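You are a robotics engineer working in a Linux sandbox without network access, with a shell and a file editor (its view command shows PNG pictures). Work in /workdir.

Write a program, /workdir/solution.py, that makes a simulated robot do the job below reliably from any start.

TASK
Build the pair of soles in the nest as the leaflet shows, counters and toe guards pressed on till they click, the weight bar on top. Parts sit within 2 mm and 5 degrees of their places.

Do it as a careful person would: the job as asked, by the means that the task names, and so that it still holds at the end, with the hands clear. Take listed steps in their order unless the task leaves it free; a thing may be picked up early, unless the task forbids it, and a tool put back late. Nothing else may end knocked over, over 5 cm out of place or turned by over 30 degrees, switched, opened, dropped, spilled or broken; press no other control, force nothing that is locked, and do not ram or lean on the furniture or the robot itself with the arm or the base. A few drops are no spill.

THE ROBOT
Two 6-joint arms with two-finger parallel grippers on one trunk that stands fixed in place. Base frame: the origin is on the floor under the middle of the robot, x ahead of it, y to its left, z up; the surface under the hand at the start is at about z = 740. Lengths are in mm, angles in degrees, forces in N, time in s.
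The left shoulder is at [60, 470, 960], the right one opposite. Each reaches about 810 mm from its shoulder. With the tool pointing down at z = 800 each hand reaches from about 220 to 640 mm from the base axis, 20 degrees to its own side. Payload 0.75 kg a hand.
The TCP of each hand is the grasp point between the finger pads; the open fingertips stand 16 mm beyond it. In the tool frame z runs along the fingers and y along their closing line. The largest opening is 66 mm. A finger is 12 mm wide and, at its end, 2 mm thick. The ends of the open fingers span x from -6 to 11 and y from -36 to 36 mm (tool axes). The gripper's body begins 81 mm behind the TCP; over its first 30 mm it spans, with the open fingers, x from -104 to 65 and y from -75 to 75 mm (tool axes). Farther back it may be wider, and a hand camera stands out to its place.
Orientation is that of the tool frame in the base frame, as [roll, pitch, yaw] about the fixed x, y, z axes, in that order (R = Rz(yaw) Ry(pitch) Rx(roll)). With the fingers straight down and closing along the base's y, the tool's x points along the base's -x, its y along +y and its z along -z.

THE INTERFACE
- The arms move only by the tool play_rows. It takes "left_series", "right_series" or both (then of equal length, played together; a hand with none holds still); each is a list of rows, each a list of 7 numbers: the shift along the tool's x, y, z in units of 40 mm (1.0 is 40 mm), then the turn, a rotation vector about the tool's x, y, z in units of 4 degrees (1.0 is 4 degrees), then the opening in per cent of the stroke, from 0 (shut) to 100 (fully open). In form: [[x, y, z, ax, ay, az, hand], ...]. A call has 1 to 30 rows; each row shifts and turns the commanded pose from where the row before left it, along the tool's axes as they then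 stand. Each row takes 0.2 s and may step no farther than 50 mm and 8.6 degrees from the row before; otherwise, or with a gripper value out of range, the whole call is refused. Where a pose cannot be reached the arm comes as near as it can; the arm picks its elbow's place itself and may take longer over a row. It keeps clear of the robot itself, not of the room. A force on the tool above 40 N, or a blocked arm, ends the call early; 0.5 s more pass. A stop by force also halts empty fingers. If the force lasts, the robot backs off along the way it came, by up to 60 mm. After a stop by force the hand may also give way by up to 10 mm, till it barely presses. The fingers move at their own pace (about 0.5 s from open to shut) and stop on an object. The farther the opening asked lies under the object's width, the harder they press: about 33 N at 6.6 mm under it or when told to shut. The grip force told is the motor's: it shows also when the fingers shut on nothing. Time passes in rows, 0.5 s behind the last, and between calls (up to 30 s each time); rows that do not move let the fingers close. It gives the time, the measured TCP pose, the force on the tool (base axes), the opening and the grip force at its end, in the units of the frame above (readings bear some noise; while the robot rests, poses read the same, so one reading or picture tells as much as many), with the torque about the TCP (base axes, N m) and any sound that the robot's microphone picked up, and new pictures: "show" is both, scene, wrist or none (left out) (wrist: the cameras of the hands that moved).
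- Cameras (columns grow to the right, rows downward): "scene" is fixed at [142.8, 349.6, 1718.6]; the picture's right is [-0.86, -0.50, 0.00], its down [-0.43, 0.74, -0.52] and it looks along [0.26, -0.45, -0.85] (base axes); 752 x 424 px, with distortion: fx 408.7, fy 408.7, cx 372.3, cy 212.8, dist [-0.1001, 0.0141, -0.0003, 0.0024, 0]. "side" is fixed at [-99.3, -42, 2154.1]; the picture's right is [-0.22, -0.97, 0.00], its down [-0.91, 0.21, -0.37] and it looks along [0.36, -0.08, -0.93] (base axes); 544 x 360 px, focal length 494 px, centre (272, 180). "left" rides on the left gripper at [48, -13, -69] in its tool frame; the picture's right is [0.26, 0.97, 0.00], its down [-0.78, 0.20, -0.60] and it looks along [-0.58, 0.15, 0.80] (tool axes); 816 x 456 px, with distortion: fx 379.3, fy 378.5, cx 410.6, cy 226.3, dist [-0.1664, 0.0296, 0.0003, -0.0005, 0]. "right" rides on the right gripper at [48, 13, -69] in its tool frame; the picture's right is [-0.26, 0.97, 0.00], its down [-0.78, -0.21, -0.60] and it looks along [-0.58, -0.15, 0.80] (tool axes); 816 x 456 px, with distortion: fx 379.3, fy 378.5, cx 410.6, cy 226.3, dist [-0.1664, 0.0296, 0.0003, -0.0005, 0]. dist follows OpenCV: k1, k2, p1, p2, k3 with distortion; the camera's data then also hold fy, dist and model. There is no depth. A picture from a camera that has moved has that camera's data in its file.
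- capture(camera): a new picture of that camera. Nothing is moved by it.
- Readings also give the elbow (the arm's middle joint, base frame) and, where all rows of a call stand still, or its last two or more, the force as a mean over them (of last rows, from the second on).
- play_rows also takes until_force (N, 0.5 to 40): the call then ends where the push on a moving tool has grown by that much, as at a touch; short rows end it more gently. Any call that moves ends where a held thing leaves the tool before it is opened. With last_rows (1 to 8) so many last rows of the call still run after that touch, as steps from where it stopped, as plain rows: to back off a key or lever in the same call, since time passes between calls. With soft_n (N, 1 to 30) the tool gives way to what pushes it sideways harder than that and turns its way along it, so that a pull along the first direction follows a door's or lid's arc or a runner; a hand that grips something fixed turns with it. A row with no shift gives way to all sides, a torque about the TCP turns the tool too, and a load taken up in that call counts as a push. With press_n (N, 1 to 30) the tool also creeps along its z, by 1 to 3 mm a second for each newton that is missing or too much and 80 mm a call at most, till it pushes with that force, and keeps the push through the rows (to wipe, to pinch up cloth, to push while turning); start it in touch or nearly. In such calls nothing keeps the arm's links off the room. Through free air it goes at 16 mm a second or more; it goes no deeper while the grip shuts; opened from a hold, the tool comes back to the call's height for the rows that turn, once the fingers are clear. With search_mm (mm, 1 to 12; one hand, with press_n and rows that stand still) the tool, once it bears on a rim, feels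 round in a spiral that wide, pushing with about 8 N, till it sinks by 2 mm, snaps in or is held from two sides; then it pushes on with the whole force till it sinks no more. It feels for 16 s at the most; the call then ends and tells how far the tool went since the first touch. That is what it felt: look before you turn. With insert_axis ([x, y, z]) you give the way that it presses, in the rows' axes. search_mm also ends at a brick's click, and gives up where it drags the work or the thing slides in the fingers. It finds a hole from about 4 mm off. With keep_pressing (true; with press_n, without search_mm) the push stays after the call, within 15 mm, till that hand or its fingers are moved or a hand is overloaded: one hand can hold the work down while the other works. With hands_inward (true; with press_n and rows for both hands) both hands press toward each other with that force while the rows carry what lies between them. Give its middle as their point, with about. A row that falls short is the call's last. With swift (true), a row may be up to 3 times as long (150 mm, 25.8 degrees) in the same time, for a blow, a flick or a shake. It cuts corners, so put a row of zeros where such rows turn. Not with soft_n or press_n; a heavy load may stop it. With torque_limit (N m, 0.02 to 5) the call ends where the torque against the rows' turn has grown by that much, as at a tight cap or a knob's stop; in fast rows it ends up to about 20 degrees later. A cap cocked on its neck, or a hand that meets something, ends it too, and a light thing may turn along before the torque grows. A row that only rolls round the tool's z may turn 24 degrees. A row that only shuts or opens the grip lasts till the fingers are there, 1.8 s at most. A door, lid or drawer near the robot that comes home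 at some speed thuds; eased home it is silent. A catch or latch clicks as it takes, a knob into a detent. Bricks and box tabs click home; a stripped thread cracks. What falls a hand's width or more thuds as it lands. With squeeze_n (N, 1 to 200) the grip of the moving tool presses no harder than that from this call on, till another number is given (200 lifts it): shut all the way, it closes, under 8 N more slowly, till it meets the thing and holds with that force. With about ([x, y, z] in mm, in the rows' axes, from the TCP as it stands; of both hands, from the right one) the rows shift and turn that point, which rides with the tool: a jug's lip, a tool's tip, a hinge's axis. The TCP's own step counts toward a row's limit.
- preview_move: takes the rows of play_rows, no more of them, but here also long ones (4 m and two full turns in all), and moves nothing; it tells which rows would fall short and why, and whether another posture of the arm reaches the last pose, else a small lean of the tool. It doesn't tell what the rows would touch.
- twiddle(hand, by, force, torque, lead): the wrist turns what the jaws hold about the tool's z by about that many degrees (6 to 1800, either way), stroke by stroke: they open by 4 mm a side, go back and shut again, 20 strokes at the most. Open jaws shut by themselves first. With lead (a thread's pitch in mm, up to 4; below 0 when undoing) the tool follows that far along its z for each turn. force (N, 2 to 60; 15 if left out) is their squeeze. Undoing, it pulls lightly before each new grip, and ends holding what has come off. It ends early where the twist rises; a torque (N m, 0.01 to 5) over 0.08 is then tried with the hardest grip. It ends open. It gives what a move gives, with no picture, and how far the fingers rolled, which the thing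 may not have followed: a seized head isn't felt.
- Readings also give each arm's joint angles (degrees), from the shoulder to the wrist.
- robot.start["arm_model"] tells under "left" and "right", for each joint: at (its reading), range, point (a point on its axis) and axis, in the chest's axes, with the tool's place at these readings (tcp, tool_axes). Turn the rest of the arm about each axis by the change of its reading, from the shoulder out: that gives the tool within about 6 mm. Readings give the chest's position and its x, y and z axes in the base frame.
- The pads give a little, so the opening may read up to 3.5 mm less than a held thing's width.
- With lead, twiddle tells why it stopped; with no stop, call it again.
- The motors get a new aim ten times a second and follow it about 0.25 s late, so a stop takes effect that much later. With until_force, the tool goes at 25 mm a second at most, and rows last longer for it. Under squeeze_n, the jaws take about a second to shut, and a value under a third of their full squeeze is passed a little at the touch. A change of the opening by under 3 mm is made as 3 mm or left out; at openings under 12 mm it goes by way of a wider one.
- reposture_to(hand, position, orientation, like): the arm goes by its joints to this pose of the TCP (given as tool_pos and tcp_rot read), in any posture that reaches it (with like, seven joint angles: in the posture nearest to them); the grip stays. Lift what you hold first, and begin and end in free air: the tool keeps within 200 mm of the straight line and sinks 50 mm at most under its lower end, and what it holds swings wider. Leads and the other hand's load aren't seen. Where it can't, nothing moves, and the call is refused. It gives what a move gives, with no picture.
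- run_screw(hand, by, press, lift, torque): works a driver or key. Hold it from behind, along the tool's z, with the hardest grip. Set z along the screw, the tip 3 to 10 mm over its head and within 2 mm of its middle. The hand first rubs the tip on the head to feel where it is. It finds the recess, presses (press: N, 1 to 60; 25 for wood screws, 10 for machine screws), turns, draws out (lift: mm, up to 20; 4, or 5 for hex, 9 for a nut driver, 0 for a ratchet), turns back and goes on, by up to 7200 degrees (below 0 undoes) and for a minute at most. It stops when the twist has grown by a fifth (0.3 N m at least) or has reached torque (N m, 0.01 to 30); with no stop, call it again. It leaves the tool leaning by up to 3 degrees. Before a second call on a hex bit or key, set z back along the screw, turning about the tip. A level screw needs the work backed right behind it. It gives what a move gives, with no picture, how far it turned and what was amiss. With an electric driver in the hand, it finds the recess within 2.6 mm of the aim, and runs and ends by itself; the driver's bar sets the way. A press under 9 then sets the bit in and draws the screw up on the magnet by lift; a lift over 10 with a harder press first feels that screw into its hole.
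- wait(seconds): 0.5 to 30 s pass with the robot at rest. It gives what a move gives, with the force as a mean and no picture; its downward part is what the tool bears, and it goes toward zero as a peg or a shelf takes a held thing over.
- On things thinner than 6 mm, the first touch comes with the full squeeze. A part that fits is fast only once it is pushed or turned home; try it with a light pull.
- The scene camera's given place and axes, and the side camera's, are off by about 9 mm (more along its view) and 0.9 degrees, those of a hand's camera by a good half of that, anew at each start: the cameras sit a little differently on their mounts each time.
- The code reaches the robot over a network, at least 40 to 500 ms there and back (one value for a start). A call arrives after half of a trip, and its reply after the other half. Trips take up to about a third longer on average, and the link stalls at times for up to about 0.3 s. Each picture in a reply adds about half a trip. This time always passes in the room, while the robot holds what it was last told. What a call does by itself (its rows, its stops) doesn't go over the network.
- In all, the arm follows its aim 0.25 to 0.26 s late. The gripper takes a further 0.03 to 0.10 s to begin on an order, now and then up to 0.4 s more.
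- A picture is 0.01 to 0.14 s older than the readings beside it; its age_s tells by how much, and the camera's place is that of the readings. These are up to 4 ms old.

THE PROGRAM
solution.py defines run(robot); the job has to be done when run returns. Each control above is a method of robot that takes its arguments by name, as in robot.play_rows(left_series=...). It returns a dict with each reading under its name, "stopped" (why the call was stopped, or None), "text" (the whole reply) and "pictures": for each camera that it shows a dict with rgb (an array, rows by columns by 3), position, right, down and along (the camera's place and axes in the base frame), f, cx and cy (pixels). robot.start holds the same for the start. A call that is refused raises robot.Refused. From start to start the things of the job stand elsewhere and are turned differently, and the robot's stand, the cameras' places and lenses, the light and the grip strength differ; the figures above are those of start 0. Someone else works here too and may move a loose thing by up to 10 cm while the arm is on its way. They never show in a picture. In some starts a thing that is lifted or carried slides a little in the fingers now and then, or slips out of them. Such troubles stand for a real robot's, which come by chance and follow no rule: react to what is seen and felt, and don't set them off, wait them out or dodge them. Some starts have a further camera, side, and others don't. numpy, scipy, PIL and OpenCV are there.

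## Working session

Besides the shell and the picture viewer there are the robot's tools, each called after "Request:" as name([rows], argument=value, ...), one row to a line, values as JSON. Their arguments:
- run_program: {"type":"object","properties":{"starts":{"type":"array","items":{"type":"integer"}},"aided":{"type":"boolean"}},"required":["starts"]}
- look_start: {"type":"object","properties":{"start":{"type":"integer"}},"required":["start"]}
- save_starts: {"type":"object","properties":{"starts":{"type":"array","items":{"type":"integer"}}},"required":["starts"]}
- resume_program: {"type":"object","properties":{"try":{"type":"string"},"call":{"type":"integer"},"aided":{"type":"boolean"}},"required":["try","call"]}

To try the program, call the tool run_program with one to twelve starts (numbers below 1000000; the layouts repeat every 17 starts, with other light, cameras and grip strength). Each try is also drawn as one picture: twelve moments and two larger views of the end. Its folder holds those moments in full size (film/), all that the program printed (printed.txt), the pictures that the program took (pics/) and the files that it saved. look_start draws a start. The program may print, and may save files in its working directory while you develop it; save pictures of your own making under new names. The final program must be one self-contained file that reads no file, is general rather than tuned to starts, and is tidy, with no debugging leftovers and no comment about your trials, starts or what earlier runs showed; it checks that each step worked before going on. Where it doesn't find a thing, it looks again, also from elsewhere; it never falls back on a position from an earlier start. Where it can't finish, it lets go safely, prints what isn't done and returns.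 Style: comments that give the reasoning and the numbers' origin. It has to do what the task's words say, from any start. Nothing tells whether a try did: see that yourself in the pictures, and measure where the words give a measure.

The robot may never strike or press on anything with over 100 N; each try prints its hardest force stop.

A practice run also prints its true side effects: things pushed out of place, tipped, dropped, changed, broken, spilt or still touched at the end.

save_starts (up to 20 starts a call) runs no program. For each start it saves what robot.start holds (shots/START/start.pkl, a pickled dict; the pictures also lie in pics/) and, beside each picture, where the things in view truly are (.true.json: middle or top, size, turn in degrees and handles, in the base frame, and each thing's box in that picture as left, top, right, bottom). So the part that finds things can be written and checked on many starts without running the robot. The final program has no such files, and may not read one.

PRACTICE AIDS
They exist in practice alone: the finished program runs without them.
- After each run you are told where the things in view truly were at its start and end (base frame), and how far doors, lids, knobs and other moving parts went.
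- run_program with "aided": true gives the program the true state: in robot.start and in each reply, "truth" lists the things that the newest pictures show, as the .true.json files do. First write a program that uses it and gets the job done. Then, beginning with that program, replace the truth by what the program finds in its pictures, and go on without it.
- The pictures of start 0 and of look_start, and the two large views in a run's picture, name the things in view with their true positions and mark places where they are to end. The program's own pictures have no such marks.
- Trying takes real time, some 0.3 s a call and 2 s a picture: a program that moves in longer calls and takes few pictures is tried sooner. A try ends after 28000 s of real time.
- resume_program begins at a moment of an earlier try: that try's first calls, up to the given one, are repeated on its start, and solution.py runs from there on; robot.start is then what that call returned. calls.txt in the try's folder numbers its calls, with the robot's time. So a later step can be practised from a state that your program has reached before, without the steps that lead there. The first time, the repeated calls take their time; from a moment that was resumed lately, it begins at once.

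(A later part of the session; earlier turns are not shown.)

Request:
run_program(starts=[85,86,87,88,89,90,91,92,98,99,100,101])

```text
start 85: the program ran to its end; ended at 1300 s after 595 calls; force stops 0; side effects: none; picture: runs/050_start85/film.png
truly, at the start (base frame, mm): left outsole middle [332.0, 20.0, 745.0], turned -86.0 degrees; left midsole middle [360.0, 123.0, 747.0], turned -88.0 degrees; heel cushion middle [560.0, 45.0, 744.0], turned -98.0 degrees; ball pad middle [313.0, 287.0, 744.0], turned -50.0 degrees; shank middle [449.0, -81.0, 754.0], turned -1.0 degrees; left insole middle [343.0, 213.0, 752.0], turned -90.0 degrees; right outsole middle [354.0, -416.0, 745.0], turned -93.0 degrees; right midsole middle [322.0, -526.0, 747.0], turned -87.0 degrees; heel cushion middle [527.0, -377.0, 744.0], turned -45.0 degrees; ball pad middle [467.0, -517.0, 744.0], turned -107.0 degrees; side pad middle [568.0, -501.0, 744.0], turned -72.0 degrees; shank middle [465.0, -517.0, 750.0], turned 91.0 degrees; right insole middle [343.0, -623.0, 752.0], turned -90.0 degrees; weight bar middle [520.0, -205.0, 746.0], turned -90.0 degrees; left heel counter middle [639.0, 33.0, 757.0], turned 40.0 degrees; left toe guard middle [509.0, -14.0, 750.0], turned -173.0 degrees
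truly, at the end (base frame, mm): left outsole middle [370.0, -155.0, 753.0], turned -90.0 degrees; left midsole middle [369.0, -154.0, 759.0], turned -90.0 degrees; heel cushion middle [301.0, -155.0, 762.0], turned -126.0 degrees; ball pad middle [420.0, -170.0, 762.0], turned -90.0 degrees; shank middle [356.0, -151.0, 764.0], turned 91.0 degrees; left insole middle [369.0, -154.0, 768.0], turned -89.0 degrees; right outsole middle [370.0, -255.0, 753.0], turned -90.0 degrees; right midsole middle [370.0, -255.0, 759.0], turned -90.0 degrees; heel cushion middle [301.0, -255.0, 762.0], turned -45.0 degrees; shank middle [356.0, -259.0, 764.0], turned 90.0 degrees; right insole middle [369.0, -254.0, 768.0], turned -90.0 degrees; weight bar middle [371.0, -205.0, 776.0], turned -90.0 degrees; left heel counter middle [300.0, -155.0, 775.0], turned -89.0 degrees; left toe guard middle [451.0, -154.0, 769.0], turned -91.0 degrees; right heel counter middle [301.0, -254.0, 775.0], turned -91.0 degrees; right toe guard middle [451.0, -255.0, 769.0], turned -90.0 degrees
Both soles are built, with the weight bar on top.

start 86: the program ran to its end; ended at 1474 s after 650 calls; force stops 0; side effects: none; picture: runs/050_start86/film.png
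truly, at the start (base frame, mm): left outsole middle [294.0, 102.0, 745.0], turned -85.0 degrees; left midsole middle [289.0, 202.0, 747.0], turned -89.0 degrees; heel cushion middle [285.0, 405.0, 744.0], turned 44.0 degrees; ball pad middle [405.0, 412.0, 744.0], turned 168.0 degrees; side pad middle [564.0, 299.0, 744.0], turned 109.0 degrees; shank middle [680.0, 178.0, 742.0], turned 97.0 degrees; left insole middle [308.0, 301.0, 752.0], turned -92.0 degrees; right outsole middle [340.0, -307.0, 745.0], turned -96.0 degrees; right midsole middle [282.0, -419.0, 747.0], turned -92.0 degrees; heel cushion middle [524.0, -215.0, 744.0], turned 38.0 degrees; ball pad middle [614.0, -384.0, 744.0], turned 32.0 degrees; side pad middle [438.0, -426.0, 744.0], turned -95.0 degrees; shank middle [503.0, -482.0, 744.0], turned -14.0 degrees; right insole middle [280.0, -525.0, 752.0], turned -89.0 degrees; weight bar middle [467.0, -86.0, 746.0], turned -90.0 degrees; left heel counter middle [499.0, 370.0, 757.0], turned 121.0 degrees
truly, at the end (base frame, mm): left outsole middle [320.0, -54.0, 753.0], turned -90.0 degrees; left midsole middle [320.0, -55.0, 759.0], turned -90.0 degrees; heel cushion middle [251.0, -56.0, 762.0], turned 135.0 degrees; ball pad middle [371.0, -72.0, 762.0], turned -89.0 degrees; side pad middle [362.0, -40.0, 762.0], turned 111.0 degrees; shank middle [306.0, -52.0, 764.0], turned 90.0 degrees; left insole middle [320.0, -54.0, 768.0], turned -90.0 degrees; right outsole middle [320.0, -155.0, 753.0], turned -90.0 degrees; right midsole middle [320.0, -155.0, 759.0], turned -90.0 degrees; ball pad middle [370.0, -139.0, 762.0], turned 91.0 degrees; side pad middle [362.0, -171.0, 762.0], turned -94.0 degrees; shank middle [307.0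, -159.0, 764.0], turned -90.0 degrees; right insole middle [319.0, -154.0, 768.0], turned -90.0 degrees; weight bar middle [320.0, -104.0, 776.0], turned -90.0 degrees; left heel counter middle [251.0, -54.0, 775.0], turned -90.0 degrees; left toe guard middle [401.0, -55.0, 769.0], turned -92.0 degrees
Both soles are built, with the weight bar on top.

start 87: the program ran to its end; ended at 1335 s after 578 calls; force stops 0; side effects: none; picture: runs/050_start87/film.png
truly, at the start (base frame, mm): left outsole middle [368.0, 104.0, 745.0], turned -78.0 degrees; left midsole middle [359.0, 222.0, 747.0], turned -95.0 degrees; heel cushion middle [621.0, 342.0, 744.0], turned 2.0 degrees; ball pad middle [577.0, 89.0, 744.0], turned 71.0 degrees; side pad middle [662.0, 151.0, 744.0], turned 7.0 degrees; shank middle [317.0, 369.0, 742.0], turned 77.0 degrees; left insole middle [343.0, 314.0, 752.0], turned -90.0 degrees; right outsole middle [332.0, -317.0, 745.0], turned -99.0 degrees; right midsole middle [327.0, -429.0, 747.0], turned -91.0 degrees; heel cushion middle [610.0, -442.0, 744.0], turned -138.0 degrees; ball pad middle [475.0, -418.0, 744.0], turned -166.0 degrees; side pad middle [519.0, -414.0, 744.0], turned 105.0 degrees; shank middle [591.0, -236.0, 742.0], turned 99.0 degrees; right insole middle [338.0, -524.0, 752.0], turned -94.0 degrees; weight bar middle [515.0, -159.0, 746.0], turned -92.0 degrees; left heel counter middle [732.0, 164.0, 757.0], turned -174.0 degrees
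truly, at the end (base frame, mm): left outsole middle [370.0, -55.0, 753.0], turned -89.0 degrees; left midsole middle [370.0, -54.0, 759.0], turned -89.0 degrees; heel cushion middle [301.0, -55.0, 762.0], turned -27.0 degrees; ball pad middle [420.0, -69.0, 762.0], turned -88.0 degrees; side pad middle [411.0, -38.0, 762.0], turned 7.0 degrees; left insole middle [370.0, -55.0, 768.0], turned -90.0 degrees; right outsole middle [370.0, -155.0, 753.0], turned -90.0 degrees; right midsole middle [370.0, -155.0, 759.0], turned -90.0 degrees; heel cushion middle [301.0, -155.0, 762.0], turned -138.0 degrees; ball pad middle [421.0, -139.0, 762.0], turned -90.0 degrees; side pad middle [411.0, -170.0, 762.0], turned 104.0 degrees; shank middle [356.0, -158.0, 764.0], turned 90.0 degrees; right insole middle [369.0, -155.0, 768.0], turned -90.0 degrees; weight bar middle [371.0, -105.0, 776.0], turned -90.0 degrees; left heel counter middle [301.0, -55.0, 775.0], turned -92.0 degrees; left toe guard middle [451.0, -54.0, 769.0], turned -89.0 degrees
Both soles are built, with the weight bar on top.

start 88: the program ran to its end; ended at 1542 s after 626 calls; force stops 0; side effects: none; picture: runs/050_start88/film.png
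truly, at the start (base frame, mm): left outsole middle [285.0, 105.0, 745.0], turned -79.0 degrees; left midsole middle [265.0, 224.0, 747.0], turned -87.0 degrees; heel cushion middle [587.0, 152.0, 744.0], turned 161.0 degrees; ball pad middle [446.0, 226.0, 744.0], turned 48.0 degrees; side pad middle [485.0, 173.0, 744.0], turned 102.0 degrees; shank middle [435.0, 157.0, 742.0], turned 13.0 degrees; left insole middle [262.0, 339.0, 752.0], turned -90.0 degrees; right outsole middle [305.0, -317.0, 745.0], turned -85.0 degrees; right midsole middle [289.0, -436.0, 747.0], turned -88.0 degrees; heel cushion middle [460.0, -540.0, 744.0], turned 160.0 degrees; ball pad middle [616.0, -368.0, 744.0], turned 119.0 degrees; side pad middle [576.0, -426.0, 744.0], turned 14.0 degrees; shank middle [341.0, -262.0, 751.0], turned -131.0 degrees; right insole middle [293.0, -523.0, 752.0], turned -90.0 degrees; weight bar middle [470.0, -105.0, 746.0], turned -90.0 degrees; left heel counter middle [654.0, 245.0, 757.0], turned -55.0 degrees
truly, at the end (base frame, mm): left outsole middle [320.0, -55.0, 753.0], turned -90.0 degrees; left midsole middle [320.0, -55.0, 759.0], turned -90.0 degrees; heel cushion middle [251.0, -56.0, 762.0], turned 40.0 degrees; ball pad middle [370.0, -70.0, 762.0], turned 92.0 degrees; side pad middle [361.0, -39.0, 762.0], turned 104.0 degrees; shank middle [307.0, -51.0, 764.0], turned 91.0 degrees; left insole middle [320.0, -55.0, 768.0], turned -90.0 degrees; right outsole middle [320.0, -155.0, 753.0], turned -90.0 degrees; right midsole middle [320.0, -155.0, 759.0], turned -90.0 degrees; heel cushion middle [251.0, -154.0, 762.0], turned 159.0 degrees; ball pad middle [370.0, -139.0, 762.0], turned 91.0 degrees; side pad middle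 [361.0, -171.0, 762.0], turned 12.0 degrees; shank middle [307.0, -158.0, 764.0], turned 90.0 degrees; right insole middle [319.0, -155.0, 768.0], turned -90.0 degrees; weight bar middle [320.0, -105.0, 776.0], turned -90.0 degrees; left heel counter middle [251.0, -55.0, 775.0], turned -89.0 degrees
Both soles are built, with the weight bar on top.

start 89: the program ran to its end; ended at 1381 s after 550 calls; force stops 0; side effects: none; picture: runs/050_start89/film.png
truly, at the start (base frame, mm): left outsole middle [313.0, 212.0, 745.0], turned -87.0 degrees; left midsole middle [262.0, 309.0, 747.0], turned -93.0 degrees; heel cushion middle [523.0, 161.0, 744.0], turned -32.0 degrees; ball pad middle [390.0, 470.0, 744.0], turned -174.0 degrees; side pad middle [449.0, 483.0, 744.0], turned -106.0 degrees; shank middle [558.0, 457.0, 742.0], turned 179.0 degrees; left insole middle [268.0, 410.0, 752.0], turned -88.0 degrees; right outsole middle [308.0, -232.0, 745.0], turned -88.0 degrees; right midsole middle [293.0, -325.0, 747.0], turned -90.0 degrees; heel cushion middle [547.0, -144.0, 744.0], turned 165.0 degrees; ball pad middle [572.0, -330.0, 744.0], turned 64.0 degrees; side pad middle [561.0, -257.0, 744.0], turned -76.0 degrees; shank middle [305.0, -204.0, 750.0], turned -124.0 degrees; right insole middle [290.0, -426.0, 752.0], turned -92.0 degrees; weight bar middle [470.0, -5.0, 746.0], turned -90.0 degrees; left heel counter middle [486.0, 275.0, 757.0], turned 146.0 degrees
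truly, at the end (base frame, mm): left outsole middle [320.0, 45.0, 753.0], turned -90.0 degrees; left midsole middle [319.0, 45.0, 759.0], turned -90.0 degrees; heel cushion middle [251.0, 45.0, 762.0], turned -121.0 degrees; ball pad middle [370.0, 30.0, 762.0], turned -89.0 degrees; side pad middle [361.0, 62.0, 762.0], turned -104.0 degrees; shank middle [306.0, 49.0, 764.0], turned 90.0 degrees; left insole middle [319.0, 45.0, 768.0], turned -90.0 degrees; right outsole middle [321.0, -55.0, 753.0], turned -90.0 degrees; right midsole middle [320.0, -55.0, 759.0], turned -90.0 degrees; heel cushion middle [252.0, -54.0, 762.0], turned -45.0 degrees; ball pad middle [371.0, -40.0, 762.0], turned 90.0 degrees; side pad middle [362.0, -71.0, 762.0], turned -76.0 degrees; shank middle [307.0, -59.0, 764.0], turned -91.0 degrees; right insole middle [320.0, -55.0, 768.0], turned -91.0 degrees; weight bar middle [320.0, -4.0, 776.0], turned -90.0 degrees; left heel counter middle [250.0, 45.0, 775.0], turned -91.0 degrees
Both soles are built, with the weight bar on top.

start 90: the program ran to its end; ended at 1323 s after 590 calls; force stops 0; side effects: none; picture: runs/050_start90/film.png
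truly, at the start (base frame, mm): left outsole middle [326.0, 109.0, 745.0], turned -94.0 degrees; left midsole middle [308.0, 215.0, 747.0], turned -89.0 degrees; heel cushion middle [504.0, 153.0, 744.0], turned -175.0 degrees; ball pad middle [652.0, 151.0, 744.0], turned 55.0 degrees; side pad middle [554.0, 177.0, 744.0], turned -125.0 degrees; shank middle [559.0, 405.0, 742.0], turned 171.0 degrees; left insole middle [368.0, 345.0, 752.0], turned -76.0 degrees; right outsole middle [299.0, -326.0, 745.0], turned -85.0 degrees; right midsole middle [291.0, -436.0, 747.0], turned -92.0 degrees; heel cushion middle [490.0, -399.0, 744.0], turned 14.0 degrees; ball pad middle [622.0, -486.0, 744.0], turned 57.0 degrees; side pad middle [441.0, -490.0, 744.0], turned 168.0 degrees; shank middle [545.0, -498.0, 742.0], turned 178.0 degrees; right insole middle [293.0, -523.0, 752.0], turned -90.0 degrees; weight bar middle [470.0, -105.0, 746.0], turned -90.0 degrees; left heel counter middle [530.0, 81.0, 757.0], turned 1.0 degrees
truly, at the end (base frame, mm): left outsole middle [321.0, -54.0, 753.0], turned -89.0 degrees; left midsole middle [320.0, -55.0, 759.0], turned -90.0 degrees; heel cushion middle [251.0, -55.0, 762.0], turned 156.0 degrees; ball pad middle [371.0, -71.0, 762.0], turned -92.0 degrees; side pad middle [361.0, -39.0, 762.0], turned -121.0 degrees; shank middle [306.0, -51.0, 764.0], turned 90.0 degrees; left insole middle [320.0, -54.0, 768.0], turned -89.0 degrees; right outsole middle [320.0, -155.0, 753.0], turned -91.0 degrees; right midsole middle [320.0, -155.0, 759.0], turned -91.0 degrees; heel cushion middle [252.0, -154.0, 762.0], turned 14.0 degrees; ball pad middle [372.0, -140.0, 762.0], turned 90.0 degrees; side pad middle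 [362.0, -171.0, 762.0], turned 167.0 degrees; shank middle [307.0, -158.0, 764.0], turned 89.0 degrees; right insole middle [320.0, -155.0, 768.0], turned -91.0 degrees; weight bar middle [320.0, -105.0, 776.0], turned -90.0 degrees; left heel counter middle [251.0, -55.0, 775.0], turned -90.0 degrees
Both soles are built, with the weight bar on top.

start 91: the program ran to its end; ended at 1393 s after 544 calls; force stops 0; side effects: none; picture: runs/050_start91/film.png
truly, at the start (base frame, mm): left outsole middle [287.0, 205.0, 745.0], turned -85.0 degrees; left midsole middle [272.0, 322.0, 747.0], turned -91.0 degrees; heel cushion middle [609.0, 251.0, 744.0], turned -177.0 degrees; ball pad middle [457.0, 335.0, 744.0], turned 133.0 degrees; side pad middle [676.0, 324.0, 744.0], turned -150.0 degrees; shank middle [512.0, 523.0, 742.0], turned 149.0 degrees; left insole middle [308.0, 442.0, 752.0], turned -101.0 degrees; right outsole middle [313.0, -217.0, 745.0], turned -91.0 degrees; right midsole middle [288.0, -313.0, 747.0], turned -87.0 degrees; heel cushion middle [498.0, -185.0, 744.0], turned 151.0 degrees; ball pad middle [426.0, -336.0, 744.0], turned -119.0 degrees; side pad middle [494.0, -438.0, 744.0], turned 113.0 degrees; shank middle [411.0, -46.0, 753.0], turned 126.0 degrees; right insole middle [328.0, -417.0, 752.0], turned -96.0 degrees; weight bar middle [470.0, -5.0, 746.0], turned -90.0 degrees; left heel counter middle [507.0, 203.0, 757.0], turned 140.0 degrees
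truly, at the end (base frame, mm): left outsole middle [320.0, 46.0, 753.0], turned -90.0 degrees; left midsole middle [320.0, 46.0, 759.0], turned -89.0 degrees; heel cushion middle [251.0, 44.0, 762.0], turned 63.0 degrees; ball pad middle [371.0, 30.0, 762.0], turned 91.0 degrees; side pad middle [362.0, 62.0, 762.0], turned -149.0 degrees; shank middle [307.0, 50.0, 764.0], turned 90.0 degrees; left insole middle [320.0, 45.0, 768.0], turned -90.0 degrees; right outsole middle [320.0, -55.0, 753.0], turned -90.0 degrees; right midsole middle [320.0, -55.0, 759.0], turned -90.0 degrees; ball pad middle [370.0, -39.0, 762.0], turned -90.0 degrees; side pad middle [361.0, -70.0, 762.0], turned 112.0 degrees; shank middle [306.0, -59.0, 764.0], turned 90.0 degrees; right insole middle [319.0, -56.0, 768.0], turned -90.0 degrees; weight bar middle [320.0, -5.0, 776.0], turned -90.0 degrees; left heel counter middle [250.0, 45.0, 775.0], turned -90.0 degrees; left toe guard middle [401.0, 46.0, 769.0], turned -89.0 degrees
Both soles are built, with the weight bar on top.

start 92: the program ran to its end; ended at 1407 s after 714 calls; force stops 0; side effects: none; picture: runs/050_start92/film.png
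truly, at the start (base frame, mm): left outsole middle [370.0, 170.0, 745.0], turned -92.0 degrees; left midsole middle [343.0, 265.0, 747.0], turned -90.0 degrees; heel cushion middle [526.0, 444.0, 744.0], turned -168.0 degrees; ball pad middle [582.0, 76.0, 744.0], turned 92.0 degrees; side pad middle [244.0, 459.0, 744.0], turned -6.0 degrees; shank middle [488.0, 337.0, 742.0], turned -51.0 degrees; left insole middle [333.0, 352.0, 752.0], turned -88.0 degrees; right outsole middle [322.0, -267.0, 745.0], turned -88.0 degrees; right midsole middle [416.0, -385.0, 747.0], turned -91.0 degrees; heel cushion middle [606.0, -473.0, 744.0], turned 21.0 degrees; ball pad middle [542.0, -499.0, 744.0], turned 108.0 degrees; side pad middle [576.0, -326.0, 744.0], turned -128.0 degrees; shank middle [291.0, -276.0, 746.0], turned -111.0 degrees; right insole middle [343.0, -473.0, 752.0], turned -90.0 degrees; weight bar middle [520.0, -55.0, 746.0], turned -90.0 degrees; left heel counter middle [562.0, 203.0, 757.0], turned 168.0 degrees
truly, at the end (base frame, mm): left outsole middle [370.0, -5.0, 753.0], turned -90.0 degrees; left midsole middle [370.0, -5.0, 759.0], turned -90.0 degrees; heel cushion middle [302.0, -5.0, 762.0], turned -167.0 degrees; ball pad middle [420.0, -20.0, 762.0], turned 91.0 degrees; side pad middle [411.0, 12.0, 762.0], turned 87.0 degrees; shank middle [357.0, -1.0, 764.0], turned -90.0 degrees; left insole middle [370.0, -4.0, 768.0], turned -89.0 degrees; right outsole middle [370.0, -105.0, 753.0], turned -90.0 degrees; right midsole middle [370.0, -105.0, 759.0], turned -90.0 degrees; heel cushion middle [302.0, -106.0, 762.0], turned 21.0 degrees; ball pad middle [420.0, -89.0, 762.0], turned 90.0 degrees; side pad middle [411.0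, -121.0, 762.0], turned -128.0 degrees; shank middle [356.0, -109.0, 764.0], turned -90.0 degrees; right insole middle [370.0, -104.0, 768.0], turned -89.0 degrees; weight bar middle [370.0, -55.0, 776.0], turned -90.0 degrees; left heel counter middle [301.0, -6.0, 775.0], turned -90.0 degrees
Both soles are built, with the weight bar on top.

start 98: the program ran to its end; ended at 860 s after 320 calls; force stops 0; side effects: none; picture: runs/050_start98/film.png
truly, at the start (base frame, mm): left outsole middle [312.0, 206.0, 745.0], turned -91.0 degrees; left midsole middle [274.0, 304.0, 747.0], turned -93.0 degrees; heel cushion middle [568.0, 429.0, 744.0], turned 113.0 degrees; ball pad middle [633.0, 297.0, 744.0], turned 149.0 degrees; side pad middle [519.0, 183.0, 744.0], turned -62.0 degrees; shank middle [523.0, 279.0, 742.0], turned -120.0 degrees; left insole middle [262.0, 440.0, 752.0], turned -92.0 degrees; right outsole middle [268.0, -211.0, 745.0], turned -89.0 degrees; right midsole middle [281.0, -313.0, 747.0], turned -85.0 degrees; heel cushion middle [593.0, -257.0, 744.0], turned -174.0 degrees; ball pad middle [439.0, -313.0, 744.0], turned 43.0 degrees; side pad middle [563.0, -442.0, 744.0], turned -55.0 degrees; shank middle [579.0, -318.0, 742.0], turned 62.0 degrees; right insole middle [288.0, -414.0, 752.0], turned -91.0 degrees; weight bar middle [470.0, -5.0, 746.0], turned -90.0 degrees; left heel counter middle [430.0, 373.0, 757.0], turned 169.0 degrees
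truly, at the end (base frame, mm): left outsole middle [320.0, 45.0, 753.0], turned -90.0 degrees; left midsole middle [320.0, 45.0, 759.0], turned -90.0 degrees; heel cushion middle [251.0, 45.0, 762.0], turned 83.0 degrees; ball pad middle [695.0, 264.0, 744.0], turned 158.0 degrees; side pad middle [361.0, 61.0, 762.0], turned -60.0 degrees; shank middle [306.0, 49.0, 764.0], turned -90.0 degrees; left insole middle [262.0, 440.0, 752.0], turned -92.0 degrees; right outsole middle [320.0, -55.0, 753.0], turned -90.0 degrees; right midsole middle [320.0, -55.0, 759.0], turned -90.0 degrees; heel cushion middle [252.0, -55.0, 762.0], turned -22.0 degrees; ball pad middle [439.0, -313.0, 744.0], turned 43.0 degrees; side pad middle [362.0, -70.0, 762.0], turned -55.0 degrees; shank middle [307.0, -59.0, 764.0], turned 91.0 degrees; right insole middle [288.0, -414.0, 752.0], turned -91.0 degrees; weight bar middle [470.0, -5.0, 746.0], turned -90.0 degrees; left heel counter middle [430.0, 373.0, 757.0], turned 169.0 degrees
Not done: left ball pad, right ball pad, left toe guard, right toe guard, left heel counter, right heel counter, left insole, right insole, weight bar (no arm can take the ball pad).

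start 99: the program ran to its end; ended at 1336 s after 608 calls; force stops 0; side effects: none; picture: runs/050_start99/film.png
truly, at the start (base frame, mm): left outsole middle [284.0, 22.0, 745.0], turned -91.0 degrees; left midsole middle [290.0, 123.0, 747.0], turned -94.0 degrees; heel cushion middle [561.0, 235.0, 744.0], turned 139.0 degrees; ball pad middle [528.0, -50.0, 744.0], turned 54.0 degrees; side pad middle [261.0, 324.0, 744.0], turned 68.0 degrees; shank middle [436.0, 186.0, 742.0], turned 149.0 degrees; left insole middle [293.0, 213.0, 752.0], turned -90.0 degrees; right outsole middle [310.0, -405.0, 745.0], turned -84.0 degrees; right midsole middle [309.0, -521.0, 747.0], turned -85.0 degrees; heel cushion middle [510.0, -305.0, 744.0], turned 90.0 degrees; ball pad middle [594.0, -559.0, 744.0], turned 28.0 degrees; side pad middle [456.0, -523.0, 744.0], turned 28.0 degrees; shank middle [350.0, -302.0, 754.0], turned 50.0 degrees; right insole middle [294.0, -623.0, 752.0], turned -90.0 degrees; weight bar middle [465.0, -164.0, 746.0], turned -90.0 degrees; left heel counter middle [482.0, 70.0, 757.0], turned 22.0 degrees
truly, at the end (base frame, mm): left outsole middle [320.0, -154.0, 753.0], turned -90.0 degrees; left midsole middle [320.0, -154.0, 759.0], turned -90.0 degrees; heel cushion middle [251.0, -156.0, 762.0], turned 138.0 degrees; ball pad middle [371.0, -171.0, 762.0], turned 91.0 degrees; side pad middle [361.0, -139.0, 762.0], turned -141.0 degrees; shank middle [306.0, -152.0, 764.0], turned 90.0 degrees; left insole middle [319.0, -155.0, 768.0], turned -90.0 degrees; right outsole middle [320.0, -255.0, 753.0], turned -90.0 degrees; right midsole middle [320.0, -255.0, 759.0], turned -90.0 degrees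; heel cushion middle [252.0, -255.0, 762.0], turned 90.0 degrees; ball pad middle [371.0, -239.0, 762.0], turned 90.0 degrees; side pad middle [362.0, -271.0, 762.0], turned 26.0 degrees; shank middle [307.0, -259.0, 764.0], turned -90.0 degrees; right insole middle [320.0, -255.0, 768.0], turned -90.0 degrees; weight bar middle [321.0, -205.0, 776.0], turned -90.0 degrees; left heel counter middle [251.0, -155.0, 775.0], turned -90.0 degrees
Both soles are built, with the weight bar on top.

start 100: the program ran to its end; ended at 1536 s after 559 calls; force stops 0; side effects: none; picture: runs/050_start100/film.png
truly, at the start (base frame, mm): left outsole middle [360.0, 116.0, 745.0], turned -94.0 degrees; left midsole middle [293.0, 215.0, 747.0], turned -90.0 degrees; heel cushion middle [480.0, 339.0, 744.0], turned -153.0 degrees; ball pad middle [551.0, 341.0, 744.0], turned 47.0 degrees; side pad middle [610.0, 213.0, 744.0], turned -52.0 degrees; shank middle [442.0, 74.0, 750.0], turned -149.0 degrees; left insole middle [285.0, 328.0, 752.0], turned -82.0 degrees; right outsole middle [298.0, -316.0, 745.0], turned -102.0 degrees; right midsole middle [298.0, -428.0, 747.0], turned -88.0 degrees; heel cushion middle [593.0, -364.0, 744.0], turned -48.0 degrees; ball pad middle [586.0, -519.0, 744.0], turned 43.0 degrees; side pad middle [621.0, -463.0, 744.0], turned -105.0 degrees; shank middle [409.0, -191.0, 754.0], turned 66.0 degrees; right insole middle [276.0, -518.0, 752.0], turned -90.0 degrees; weight bar middle [470.0, -105.0, 746.0], turned -90.0 degrees; left heel counter middle [533.0, 167.0, 757.0], turned -172.0 degrees
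truly, at the end (base frame, mm): left outsole middle [320.0, -55.0, 753.0], turned -90.0 degrees; left midsole middle [320.0, -55.0, 759.0], turned -90.0 degrees; heel cushion middle [252.0, -56.0, 762.0], turned -91.0 degrees; ball pad middle [371.0, -70.0, 762.0], turned -89.0 degrees; side pad middle [362.0, -39.0, 762.0], turned -50.0 degrees; left insole middle [321.0, -55.0, 768.0], turned -90.0 degrees; right outsole middle [320.0, -155.0, 753.0], turned -90.0 degrees; right midsole middle [320.0, -155.0, 759.0], turned -90.0 degrees; heel cushion middle [252.0, -154.0, 762.0], turned 44.0 degrees; ball pad middle [371.0, -139.0, 762.0], turned 90.0 degrees; side pad middle [362.0, -171.0, 762.0], turned -105.0 degrees; shank middle [307.0, -159.0, 764.0], turned 90.0 degrees; right insole middle [319.0, -156.0, 768.0], turned -91.0 degrees; weight bar middle [320.0, -105.0, 776.0], turned -90.0 degrees; left heel counter middle [251.0, -55.0, 775.0], turned -90.0 degrees; left toe guard middle [401.0, -55.0, 769.0], turned -91.0 degrees
Both soles are built, with the weight bar on top.

start 101: the program ran to its end; ended at 1354 s after 559 calls; force stops 0; side effects: none; picture: runs/050_start101/film.png
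truly, at the start (base frame, mm): left outsole middle [374.0, 259.0, 745.0], turned -85.0 degrees; left midsole middle [338.0, 358.0, 747.0], turned -89.0 degrees; heel cushion middle [585.0, 540.0, 744.0], turned 62.0 degrees; ball pad middle [528.0, 263.0, 744.0], turned 144.0 degrees; side pad middle [573.0, 313.0, 744.0], turned 68.0 degrees; shank middle [462.0, 187.0, 742.0], turned -90.0 degrees; left insole middle [394.0, 448.0, 752.0], turned -89.0 degrees; right outsole middle [363.0, -157.0, 745.0], turned -83.0 degrees; right midsole middle [385.0, -278.0, 747.0], turned -85.0 degrees; heel cushion middle [553.0, -392.0, 744.0], turned 158.0 degrees; ball pad middle [619.0, -265.0, 744.0], turned 63.0 degrees; side pad middle [648.0, -323.0, 744.0], turned -171.0 degrees; shank middle [651.0, -253.0, 742.0], turned -17.0 degrees; right insole middle [324.0, -375.0, 752.0], turned -91.0 degrees; weight bar middle [520.0, 45.0, 746.0], turned -90.0 degrees; left heel counter middle [660.0, 304.0, 757.0], turned -141.0 degrees
truly, at the end (base frame, mm): left outsole middle [371.0, 95.0, 753.0], turned -90.0 degrees; left midsole middle [370.0, 95.0, 759.0], turned -90.0 degrees; ball pad middle [421.0, 79.0, 762.0], turned 91.0 degrees; shank middle [357.0, 99.0, 764.0], turned -90.0 degrees; left insole middle [370.0, 95.0, 768.0], turned -90.0 degrees; right outsole middle [370.0, -6.0, 753.0], turned -90.0 degrees; right midsole middle [370.0, -5.0, 759.0], turned -90.0 degrees; heel cushion middle [302.0, -5.0, 762.0], turned 158.0 degrees; ball pad middle [420.0, 12.0, 762.0], turned 91.0 degrees; side pad middle [412.0, -21.0, 762.0], turned -171.0 degrees; shank middle [356.0, -9.0, 764.0], turned -90.0 degrees; right insole middle [369.0, -5.0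, 768.0], turned -89.0 degrees; weight bar middle [370.0, 46.0, 776.0], turned -90.0 degrees; left heel counter middle [301.0, 94.0, 775.0], turned -90.0 degrees; left toe guard middle [451.0, 95.0, 769.0], turned -89.0 degrees; right heel counter middle [300.0, -6.0, 775.0], turned -89.0 degrees
Both soles are built, with the weight bar on top.
```

```bash
cd /workdir && md5sum solution.py tmp/solution_049.py && ls runs/050_start98 runs/050_start98/film && cat runs/050_start98/printed.txt | tail -30 && ls runs/050_start98/pics | tail -30 && tail -30 runs/050_start98/calls.txt
```

```text
207d925d3c914535ca2faec48bf8e362  solution.py
207d925d3c914535ca2faec48bf8e362  tmp/solution_049.py
runs/050_start98:
calls.txt
film
film.png
pics
printed.txt
solution.py

runs/050_start98/film:
00_0s.png
01_25s.png
02_50s.png
03_106s.png
04_169s.png
05_215s.png
06_267s.png
07_332s.png
08_420s.png
09_583s.png
10_730s.png
11_860s.png
Not done: left ball pad, right ball pad, left toe guard, right toe guard, left heel counter, right heel counter, left insole, right insole, weight bar (no arm can take the ball pad).
350_left.json
350_left.png
351_left.json
351_left.png
352_left.json
352_left.png
354_left.json
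354_left.png
355_left.json
355_left.png
356_left.json
356_left.png
357_left.json
357_left.png
358_left.json
358_left.png
359_left.json
359_left.png
360_left.json
360_left.png
361_left.json
361_left.png
362_left.json
362_left.png
363_left.json
363_left.png
364_left.json
364_left.png
365_left.json
365_left.png
291 754.9 s play_rows
292 758.5 s play_rows
293 763.2 s play_rows
294 767.7 s play_rows
295 771.2 s play_rows
296 774.8 s play_rows
297 778.2 s play_rows
298 781.8 s play_rows
299 785.1 s play_rows
300 788.7 s play_rows
301 792.2 s play_rows
302 795.7 s play_rows
303 799.2 s play_rows
304 803.0 s play_rows
305 806.6 s play_rows
306 810.3 s play_rows
307 813.8 s play_rows
308 817.5 s play_rows
309 820.8 s play_rows
310 824.4 s play_rows
311 827.9 s play_rows
312 831.5 s play_rows
313 834.9 s play_rows
314 838.4 s play_rows
315 841.7 s play_rows
316 845.3 s play_rows
317 848.6 s play_rows
318 852.2 s play_rows
319 855.5 s play_rows
320 859.7 s play_rows
```

```bash
cd /workdir && cat src/j_grasp.py
```

```text
# ---------------------------------------------------------------- choosing a grasp

WAIST = (-20.0, -3.4)  # where a right sole is narrowest and its sides are parallel
# Per kind: the fingertips' height over its underside, and how far it sinks below its seat's rim.
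# A wall is taken high enough for the inner finger to stay clear of the midsole.
HOLD = {'outsole': (4.0, POCKET_DEPTH), 'midsole': (5.0, 6.0), 'shank': (0.5, 4.0),
        'heel cushion': (2.0, 8.0), 'side pad': (2.0, 8.0), 'ball pad': (2.0, 8.0),
        'toe guard': (12.0, 8.0), 'heel counter': (18.0, 8.0), 'insole': (0.7, 26.0),
        'weight bar': (3.0, PIN_HEIGHT - 22)}
# Leans of the hand, up to those at which its body meets the table.
PITCHES = (0, 10, -10, 20, -20, 28, -28, 35, -35, 42, -42, 47, 52, 55)
LEEWAY = 11.0  # the fingers open by this much more than the width of what they take
BAR_WEIGHT, BAR_LEVERAGE = 5.0, 485.0  # farther out than this, the shoulder barely lifts the bar
# Which of a sole's parts, in the order of building, lie under the insole.
HIDDEN = np.array([kind in (*RECESS, 'midsole') for kind, foot in ORDER if foot == 'left'])
FACE = np.mgrid[-3.5:8.5:13j, 0:0:1j, -8:16:49j].reshape(3, -1).T  # a finger's inner face


class Grasp:
    """A hand's pose in a thing's frame, the width between the fingers, and a cost."""

    def __init__(self, tips, heading, pitch, top, width, cost, leeway=LEEWAY, rough=False, aside=0):
        # A leaning finger has one corner lower. The middle of what it touches goes to the point,
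        # since a curved wall turns in the pinch until it stands square there.
        face = apply(hand_pose((0, 0, 0), heading, pitch), FACE)
        lowest = face[:, 2].min()
        middle = face[face[:, 2] <= lowest + top - tips[2]].mean(0)
        self.hand = hand_pose(tips - np.r_[middle[:2], lowest], heading, pitch) @ shift(y=aside)
        self.aside = aside  # the nearer finger sweeps the thing this far across
        self.tips, self.width, self.opening = tips[2], width, min(width + leeway, STROKE)
        self.rough = rough  # the thing may turn in the fingers, so this only serves to fetch it
        self.cost = cost + (pitch / (20 * DEG)) ** 2 + 0.5 * (pitch < 0)
        self.release = self.hand  # the hand's pose over the place where the thing is put


def wall_tops(thing, along):
    """Points on the inner and on the outer face of a wall, at its full height."""
    return [wall_point(thing.kind, thing.foot, along, across, lambda h: h) for across in (0, 1)]


def rolling_grasps(thing):
    """All ways to pinch a fallen wall by an end, with a change of lean that rolls it back.

    One such turn takes it from upside down onto its back, or from there onto its base; it needs
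    to come within 30 degrees only, and tips over by itself. Without a turn it is just fetched.
    """
    wanted, ways = thing.roll - ROLLS[0] * (thing.roll > ROLLS[0]), []
    for along, flip, pitch in itertools.product((0.08, 0.92), (0, np.pi), PITCHES):
        faces = [wall_point(thing.kind, thing.foot, np.array([along]), across, lambda h: h / 2)
                 for across in (0, 1)]
        inner, outer = (apply(thing.shape.rest, face)[0] for face in faces)
        middle, normal = (inner + outer) / 2, (outer - inner) / norm(outer - inner)
        heading = np.arctan(-normal[0] / normal[1]) + flip
        # The pinch turns the wall till that end stands square between the fingers.
        squared = rotation(np.cross(normal, normal * [1, 1, 0]))
        cloud = (thing.shape.cloud - middle) @ squared.T + middle
        for lean in PITCHES:
            short = wanted - (lean - pitch) * np.cos(flip)
            if abs(short) <= 30 or lean == pitch:
                grasp = Grasp(middle - [0, 0, 3], heading, pitch * DEG, middle[2] + 7, 3.4,
                              (short / 15) ** 2, LEEWAY + 4, lean == pitch)
                hand = hand_pose((0, 0, 0), heading, lean * DEG)
                wall_then = apply(hand @ inverse(grasp.hand), cloud)
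                lowest = min(wall_then[:, 2].min(), apply(hand, FACE)[:, 2].min() - 1)
                grasp.release = shift(*-wall_then[:, :2].mean(0), -lowest) @ hand
                ways.append(grasp)
    return ways


def grasps(thing):
    """All ways to take a thing, with the closing line level."""
    if thing.roll:
        return rolling_grasps(thing)
    kind, z, top = thing.kind, HOLD[thing.kind][0], thing.shape.height
    a, b = thing.shape.outline[:, :2].max(0)
    if kind in WALLS:  # pinched, best at the middle, where it is pressed on most evenly
        along = np.linspace(0.1, 0.9, 13)
        inner, outer = wall_tops(thing, along)
        lines = [((*(p + q)[:2] / 2, np.clip(p[2] - 10, HOLD['toe guard'][0] - 1, z)),
                  np.arctan2(*(q - p)[1::-1]) + np.pi / 2, p[2], 3.4, 70 * (t - 0.5) ** 2)
                 for p, q, t in zip(inner, outer, along)]
        # At the edge of reach it is fetched by its top, and from there even aslant.
        lines += [((x, y, top - 7), heading + turn * DEG, top, width, cost + 3 + abs(turn) / 4,
                   LEEWAY + abs(turn) / 3, True)
                  for (x, y, _), heading, top, width, cost in lines if top > 26
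                  for turn in (0, -40, 40)]
    elif thing.foot:
        width = {'outsole': 51.0, 'midsole': 41.8, 'insole': 40.3}[kind]
        x, y = WAIST[0], -SIDES[thing.foot] * WAIST[1]
        lines = [((x, y, z), 0, top, width, 0)]
        # Next to the robot's base the hand has no room to open wide, but can pinch one side.
        for thick, tips in {'outsole': [(3.9, 5.5)], 'midsole': [(13.2, 11)]}.get(kind, ()):
            lines += [((x, y + side * (width - thick) / 2, tips), 0, top, thick, 12, LEEWAY, True)
                      for side in (-1, 1)]
    elif kind == 'weight bar':
        lines = [((0, 0, z), np.pi / 2, top, 2 * a, 0)]
    elif period_of(kind) < 1:
        lines = [((0, 0, z), heading * DEG, top, 2 * a, 0) for heading in range(0, 180, 20)]
    else:  # across, or else end to end
        lines = [((0, 0, z), 0, top, 2 * b, 0), ((0, 0, z), np.pi / 2, top, 2 * a, 4)]
    if kind in ('shank', 'ball pad'):
        lines += [((0, 0, z), turn * DEG, top, 2 * b, 12 + abs(turn) / 5,
                   LEEWAY + abs(turn) / 3, True) for turn in (-35, -18, 18, 35)]
    if kind == 'shank':  # it may lie in a tight place
        lines += [((x, 0, z), 0, top, 2 * b, 2 + abs(x) / 8 + (LEEWAY - leeway) / 2, leeway)
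                  for x in (-18, -9, 0, 9, 18) for leeway in (LEEWAY, 6)]
    if thing.pose[2, 3] > TABLE + 3 and kind not in WALLS:  # it may be half sunk into something
        lines += [((x, y, z + rise), heading, top, width, cost + 2 * rise, *rest)
                  for (x, y, _), heading, _, width, cost, *rest in lines
                  for rise in (1.5, 3, 4.5) if z + rise <= top - 1.5]
    return [Grasp(tips, heading + flip, pitch * DEG, *rest)
            for tips, heading, *rest in lines for flip in (0, np.pi) for pitch in PITCHES]


def tight_grasps(thing):
    """All ways to fetch a pad, a shank or the bar where no plain grasp has room or reach.

    It is taken off its middle or aslant, or by a wide open hand that stands to one side of it.
    """
    half = thing.shape.outline[:, :2].max(0)
    width, spine, ways = 2 * half.min(), half - half.min(), []
    if period_of(thing.kind) < 1:
        lines = [(0, heading, 0) for heading in range(0, 180, 10)]
    elif thing.kind == 'weight bar':
        lines = [(share, 90, 0) for share in np.linspace(-1, 1, 9)]
    else:
        lines = [(share, slant, abs(slant)) for share in np.linspace(-1, 1, 5)
                 for slant in range(-40, 41, 10) if not thing.foot]
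    for (share, heading, slant), side in itertools.product(lines, (-1, 0, 1)):
        tips, leeway = np.r_[share * spine, HOLD[thing.kind][0]], 7 + slant / 3
        ways += [Grasp(tips, (heading + flip) * DEG, pitch * DEG, thing.shape.height, width,
                       3 * abs(share) + slant / 5 + 3 * abs(side), STROKE if side else leeway, True,
                       side * (STROKE - width - leeway) / 2)
                 for flip in (0, 180) for pitch in PITCHES]
    return ways


def touches(thing):
    """All ways to set the shut fingertips on a thing's top, near its highest end."""
    rim = thing.shape.outline * (0.94 if thing.foot else 0.6) + [0, 0, thing.shape.height]
    point = rim[apply(thing.pose, rim)[:, 2].argmax()]
    return [Grasp(point, heading * DEG, pitch * DEG, point[2] + 0.1, 0, 0, 0)
            for heading in range(0, 360, 30) for pitch in PITCHES]


def at_worst(drift):
    """How far off each part of a sole may be: a hidden one by about its play more than reckoned."""
    return norm(drift[..., :2]) + 0.5 * HIDDEN


def unevenness(drift):
    """One number for how far a sole's parts may lie off their places, mostly by the worst."""
    return (at_worst(drift) ** 6).mean(-1) ** (1 / 6)


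def straddles(thing, places, drift):
    """All ways to stand astride an outsole's waist or a wall's top, and push the sole to its place.

    The hand is set off to one side, so that only one finger touches as they close. The sole then
    moves as little as it can, where a turn counts as the way of a point 50 mm from its middle.
    """
    if thing.kind == 'outsole':
        waist = np.array([WAIST[0], -SIDES[thing.foot] * WAIST[1], thing.shape.height])
        lines, lowest, leeway = [(waist - [0, 25.5, 0], waist + [0, 25.5, 0])], 6.5, STROKE - 51
    else:  # the insole's top is 12 mm over a wall's foot
        lines, lowest, leeway = zip(*wall_tops(thing, np.linspace(0.2, 0.8, 9))), 14.5, 26

    def slopes(point):
        return np.c_[np.eye(3, 2), np.cross((0, 0, 1), point - places[0]) / 50]

    ways = []
    for p, q in lines:
        across = (q - p) / norm(q - p)
        motion = [*map(slopes, places)] @ (np.linalg.pinv(slopes(apply(thing.pose, p)))
                                           @ thing.pose[:3, :3] @ across)
        left, push = min((unevenness(drift + push * motion), push)
                         for push in np.linspace(-2, 2, 40))
        tips = (p + q) / 2 + np.sign(push) * across * (leeway / 2 - 5)
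        for turn, pitch in itertools.product((np.pi / 2, -np.pi / 2), PITCHES):
            grasp = Grasp(np.r_[tips[:2], max(p[2] - 7, lowest)], np.arctan2(*across[1::-1]) + turn,
                          pitch * DEG, p[2], norm(q - p), 100 * left, leeway)
            grasp.push = push * np.sign(across @ grasp.hand[:3, 1])  # along the hand's y
            ways += [grasp] * bool(left < unevenness(drift) - 0.12)
    return ways


def turns_of(kind):
    """The turns that leave a thing as it was."""
    step = max(period_of(kind), 30 * DEG)
    return [flat(0, 0, 0, yaw) for yaw in np.arange(0, 2 * np.pi - 0.01, step)]


class Planner:
    """Weighs grasps for one thing against the arms' reach and whatever stands around."""

    def __init__(self, bench, thing, ways=None):
        self.bench, self.thing, self.grasps = bench, thing, grasps(thing) if ways is None else ways
        self.heights = heights(bench.others(thing))
        self.near, self.far = grown(self.heights, 2), grown(self.heights, 8)
        known = grown(heights(bench.others()), 4) > TABLE
        self.unknown = grown((~bench.bare & ~known).astype('u1'), 3)

    def strain(self, arm, hand):
        """The cost of a pose to an arm: infinite out of reach, high near a limit."""
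        joints = arm.solve(hand, 2.1 * DEG)
        if joints is None or arm.solve(raised(hand, TRAVEL + 40 - hand[2, 3]), 2.1 * DEG) is None:
            return np.inf
        spare = np.minimum(joints - arm.linkage.low, arm.linkage.high - joints).min()
        overhang = max(0, arm.leverage(hand) - BAR_LEVERAGE) * (self.thing.kind == 'weight bar')
        return (max(0, 1 - spare / (20 * DEG)) * 4 + 5 * (arm.solve(hand, 4 * DEG) is None)
                + max(0, 1 - arm.room(joints) / 20) * 4
                + max(0, 1 - (joints[2] - arm.linkage.crank) / (60 * DEG)) * 5 + overhang / 30)

    def crowding(self, hand, grasp):
        """The cost of what stands near the hand: infinite if it would be touched."""
        openings = np.arange(STROKE, grasp.width, -8) if grasp.aside else [grasp.opening]
        fingers, body = apply(hand, np.vstack([*map(finger_points, openings)])), apply(hand, BODY)
        level = np.maximum(fingers[:, 2], fingers[:, 2].min() + 2)
        if ((at_cells(self.heights, fingers) > level).any()
                or (at_cells(self.far, body) > body[:, 2] - 8).any()
                or self.bench.leaflet.touches(np.vstack([body, fingers]), 6)):
            return np.inf
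        low = fingers[fingers[:, 2] < TABLE + 14]
        return (5 * (at_cells(self.near, fingers) > level).any()
                + 1.5 * (at_cells(self.far, fingers) > level + 2).any()
                + 3 * at_cells(self.unknown, low).sum() / max(len(low), 1)
                + 3 * at_cells(self.unknown, body[body[:, 2] < TABLE + 30]).any()
                + 2 * self.bench.leaflet.touches(body, 25))

    def best(self, start, goals, exact=True):
        """The cheapest (cost, arm, grasp, goal) that takes the thing from start to one of goals."""
        options = []
        for arm, grasp in itertools.product(self.bench.arms.values(), self.grasps):
            if exact and grasp.rough:
                continue
            first = grasp.cost + self.strain(arm, start @ grasp.hand)
            # A grasp that has not led to the goal before makes way for one that is nearly as good.
            first += 2 * sum(arm is other and abs(grasp.hand - tried.hand)[:3, :3].max() < 0.2
                             for other, tried in self.thing.tried)
            for k, goal in enumerate(goals if first < np.inf else ()):
                turn = abs(wrap(yaw_of(goal) - yaw_of(start)))
                cost = first + 2 * self.strain(arm, goal @ grasp.release) + 0.2 * turn
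                if cost < np.inf:
                    options.append((cost, arm, grasp, k))
        best = (np.inf, None, None, None)
        for cost, arm, grasp, k in sorted(options, key=lambda option: option[0]):
            if cost >= best[0]:
                break
            cost += self.crowding(start @ grasp.hand, grasp)
            if cost < best[0]:
                cost += self.crowding(goals[k] @ grasp.release, grasp)
            if cost < best[0]:
                best = (cost, arm, grasp, k)
        return best

    def free_spots(self):
        """Poses on the bare table, between the arms, where thing and fingers have room."""
        taken = grown(((self.heights > TABLE) | (self.unknown > 0)).astype('u1'), 12)
        spots = []
        for x, y, yaw in itertools.product(range(240, 560, 20), range(-400, 401, 20),
                                           np.arange(0, period_of(self.thing.kind), np.pi / 4)):
            pose = flat(x, y, TABLE, yaw)
            if not at_cells(taken, footprint(self.thing, pose)).any():
                spots.append(pose)
        return spots

    def by_way_of_table(self, start, goals=()):
        """The cheapest (cost, arm, grasp, spot) that brings the goals within reach."""
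        best = (np.inf, None, None, None)
        if self.best(start, [start], exact=False)[0] == np.inf:
            return best
        shoulders = np.array([arm.linkage.shoulder[:2] for arm in self.bench.arms.values()])
        if not goals:
            shoulders = shoulders[None, norm(shoulders - start[:2, 3]).argmin()]
        spots = sorted(self.free_spots(), key=lambda pose: max(
            norm(shoulders - pose[:2, 3]).max(), 400) + 0.2 * norm(start[:2, 3] - pose[:2, 3]))
        for tried, spot in enumerate(spots[:120]):
            if tried >= 16 and best[0] < np.inf:
                break
            cost, arm, grasp, _ = self.best(start, [spot], exact=False)
            if cost < best[0] and (goals or self.thing.roll):  # a fallen wall may need two turns
                cost += self.best(spot, goals or [spot])[0]
            if cost < best[0]:
                best = (cost, arm, grasp, spot)
        return best

    def slid_nearer(self, leverage):
        """The hand's pose after the shortest slide over bare table that brings it this near.

        The bar may slip out as it is lifted, so its middle keeps 18 mm of room for the fingers.
        """
        arm, outline = self.thing.holder, apply(self.thing.pose, self.thing.shape.outline)
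        middle, hemmed = abs(self.thing.shape.outline[:, 1]) < 20, grown(self.heights, 18) > TABLE

        def cost(hand, swept):
            return max(arm.leverage(hand), leverage) + 40 * at_cells(hemmed, swept[middle]).any()

        options = [(cost(arm.hand, outline), arm.hand)]
        for angle in np.arange(0, 360, 5) * DEG:
            for way in range(10, 201, 10):
                move = shift(*way * about_z(angle)[:, 0])
                hand, swept = move @ arm.hand, apply(move, outline)
                if ((at_cells(self.far, swept) > TABLE).any()
                        or at_cells(self.unknown, swept).mean() > 0.1
                        or arm.solve(hand, 2 * DEG) is None
                        or not self.bench.clear_of_leaflet(arm, hand, 6)):
                    break
                options.append((cost(hand, swept) + way / 100, hand))
        return min(options, key=lambda option: option[0])[1]

    def spot_for_held(self):
        """A near and easy spot where the hand can set down what it holds."""
        arm, grasp, best = self.thing.holder, self.thing.grasp, (np.inf, None)
        here = self.thing.pose
        costs = [(norm((spot - here)[:2, 3]) / 50 + self.strain(arm, spot @ grasp.release), spot)
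                 for spot in self.free_spots()]
        for cost, spot in sorted(costs, key=lambda pair: pair[0]):
            if cost < best[0]:
                cost += self.crowding(spot @ grasp.release, grasp)
                best = (cost, spot) if cost < best[0] else best
        if best[1] is None:
            raise Setback('there is no room to set it down')
        return best[1]
```

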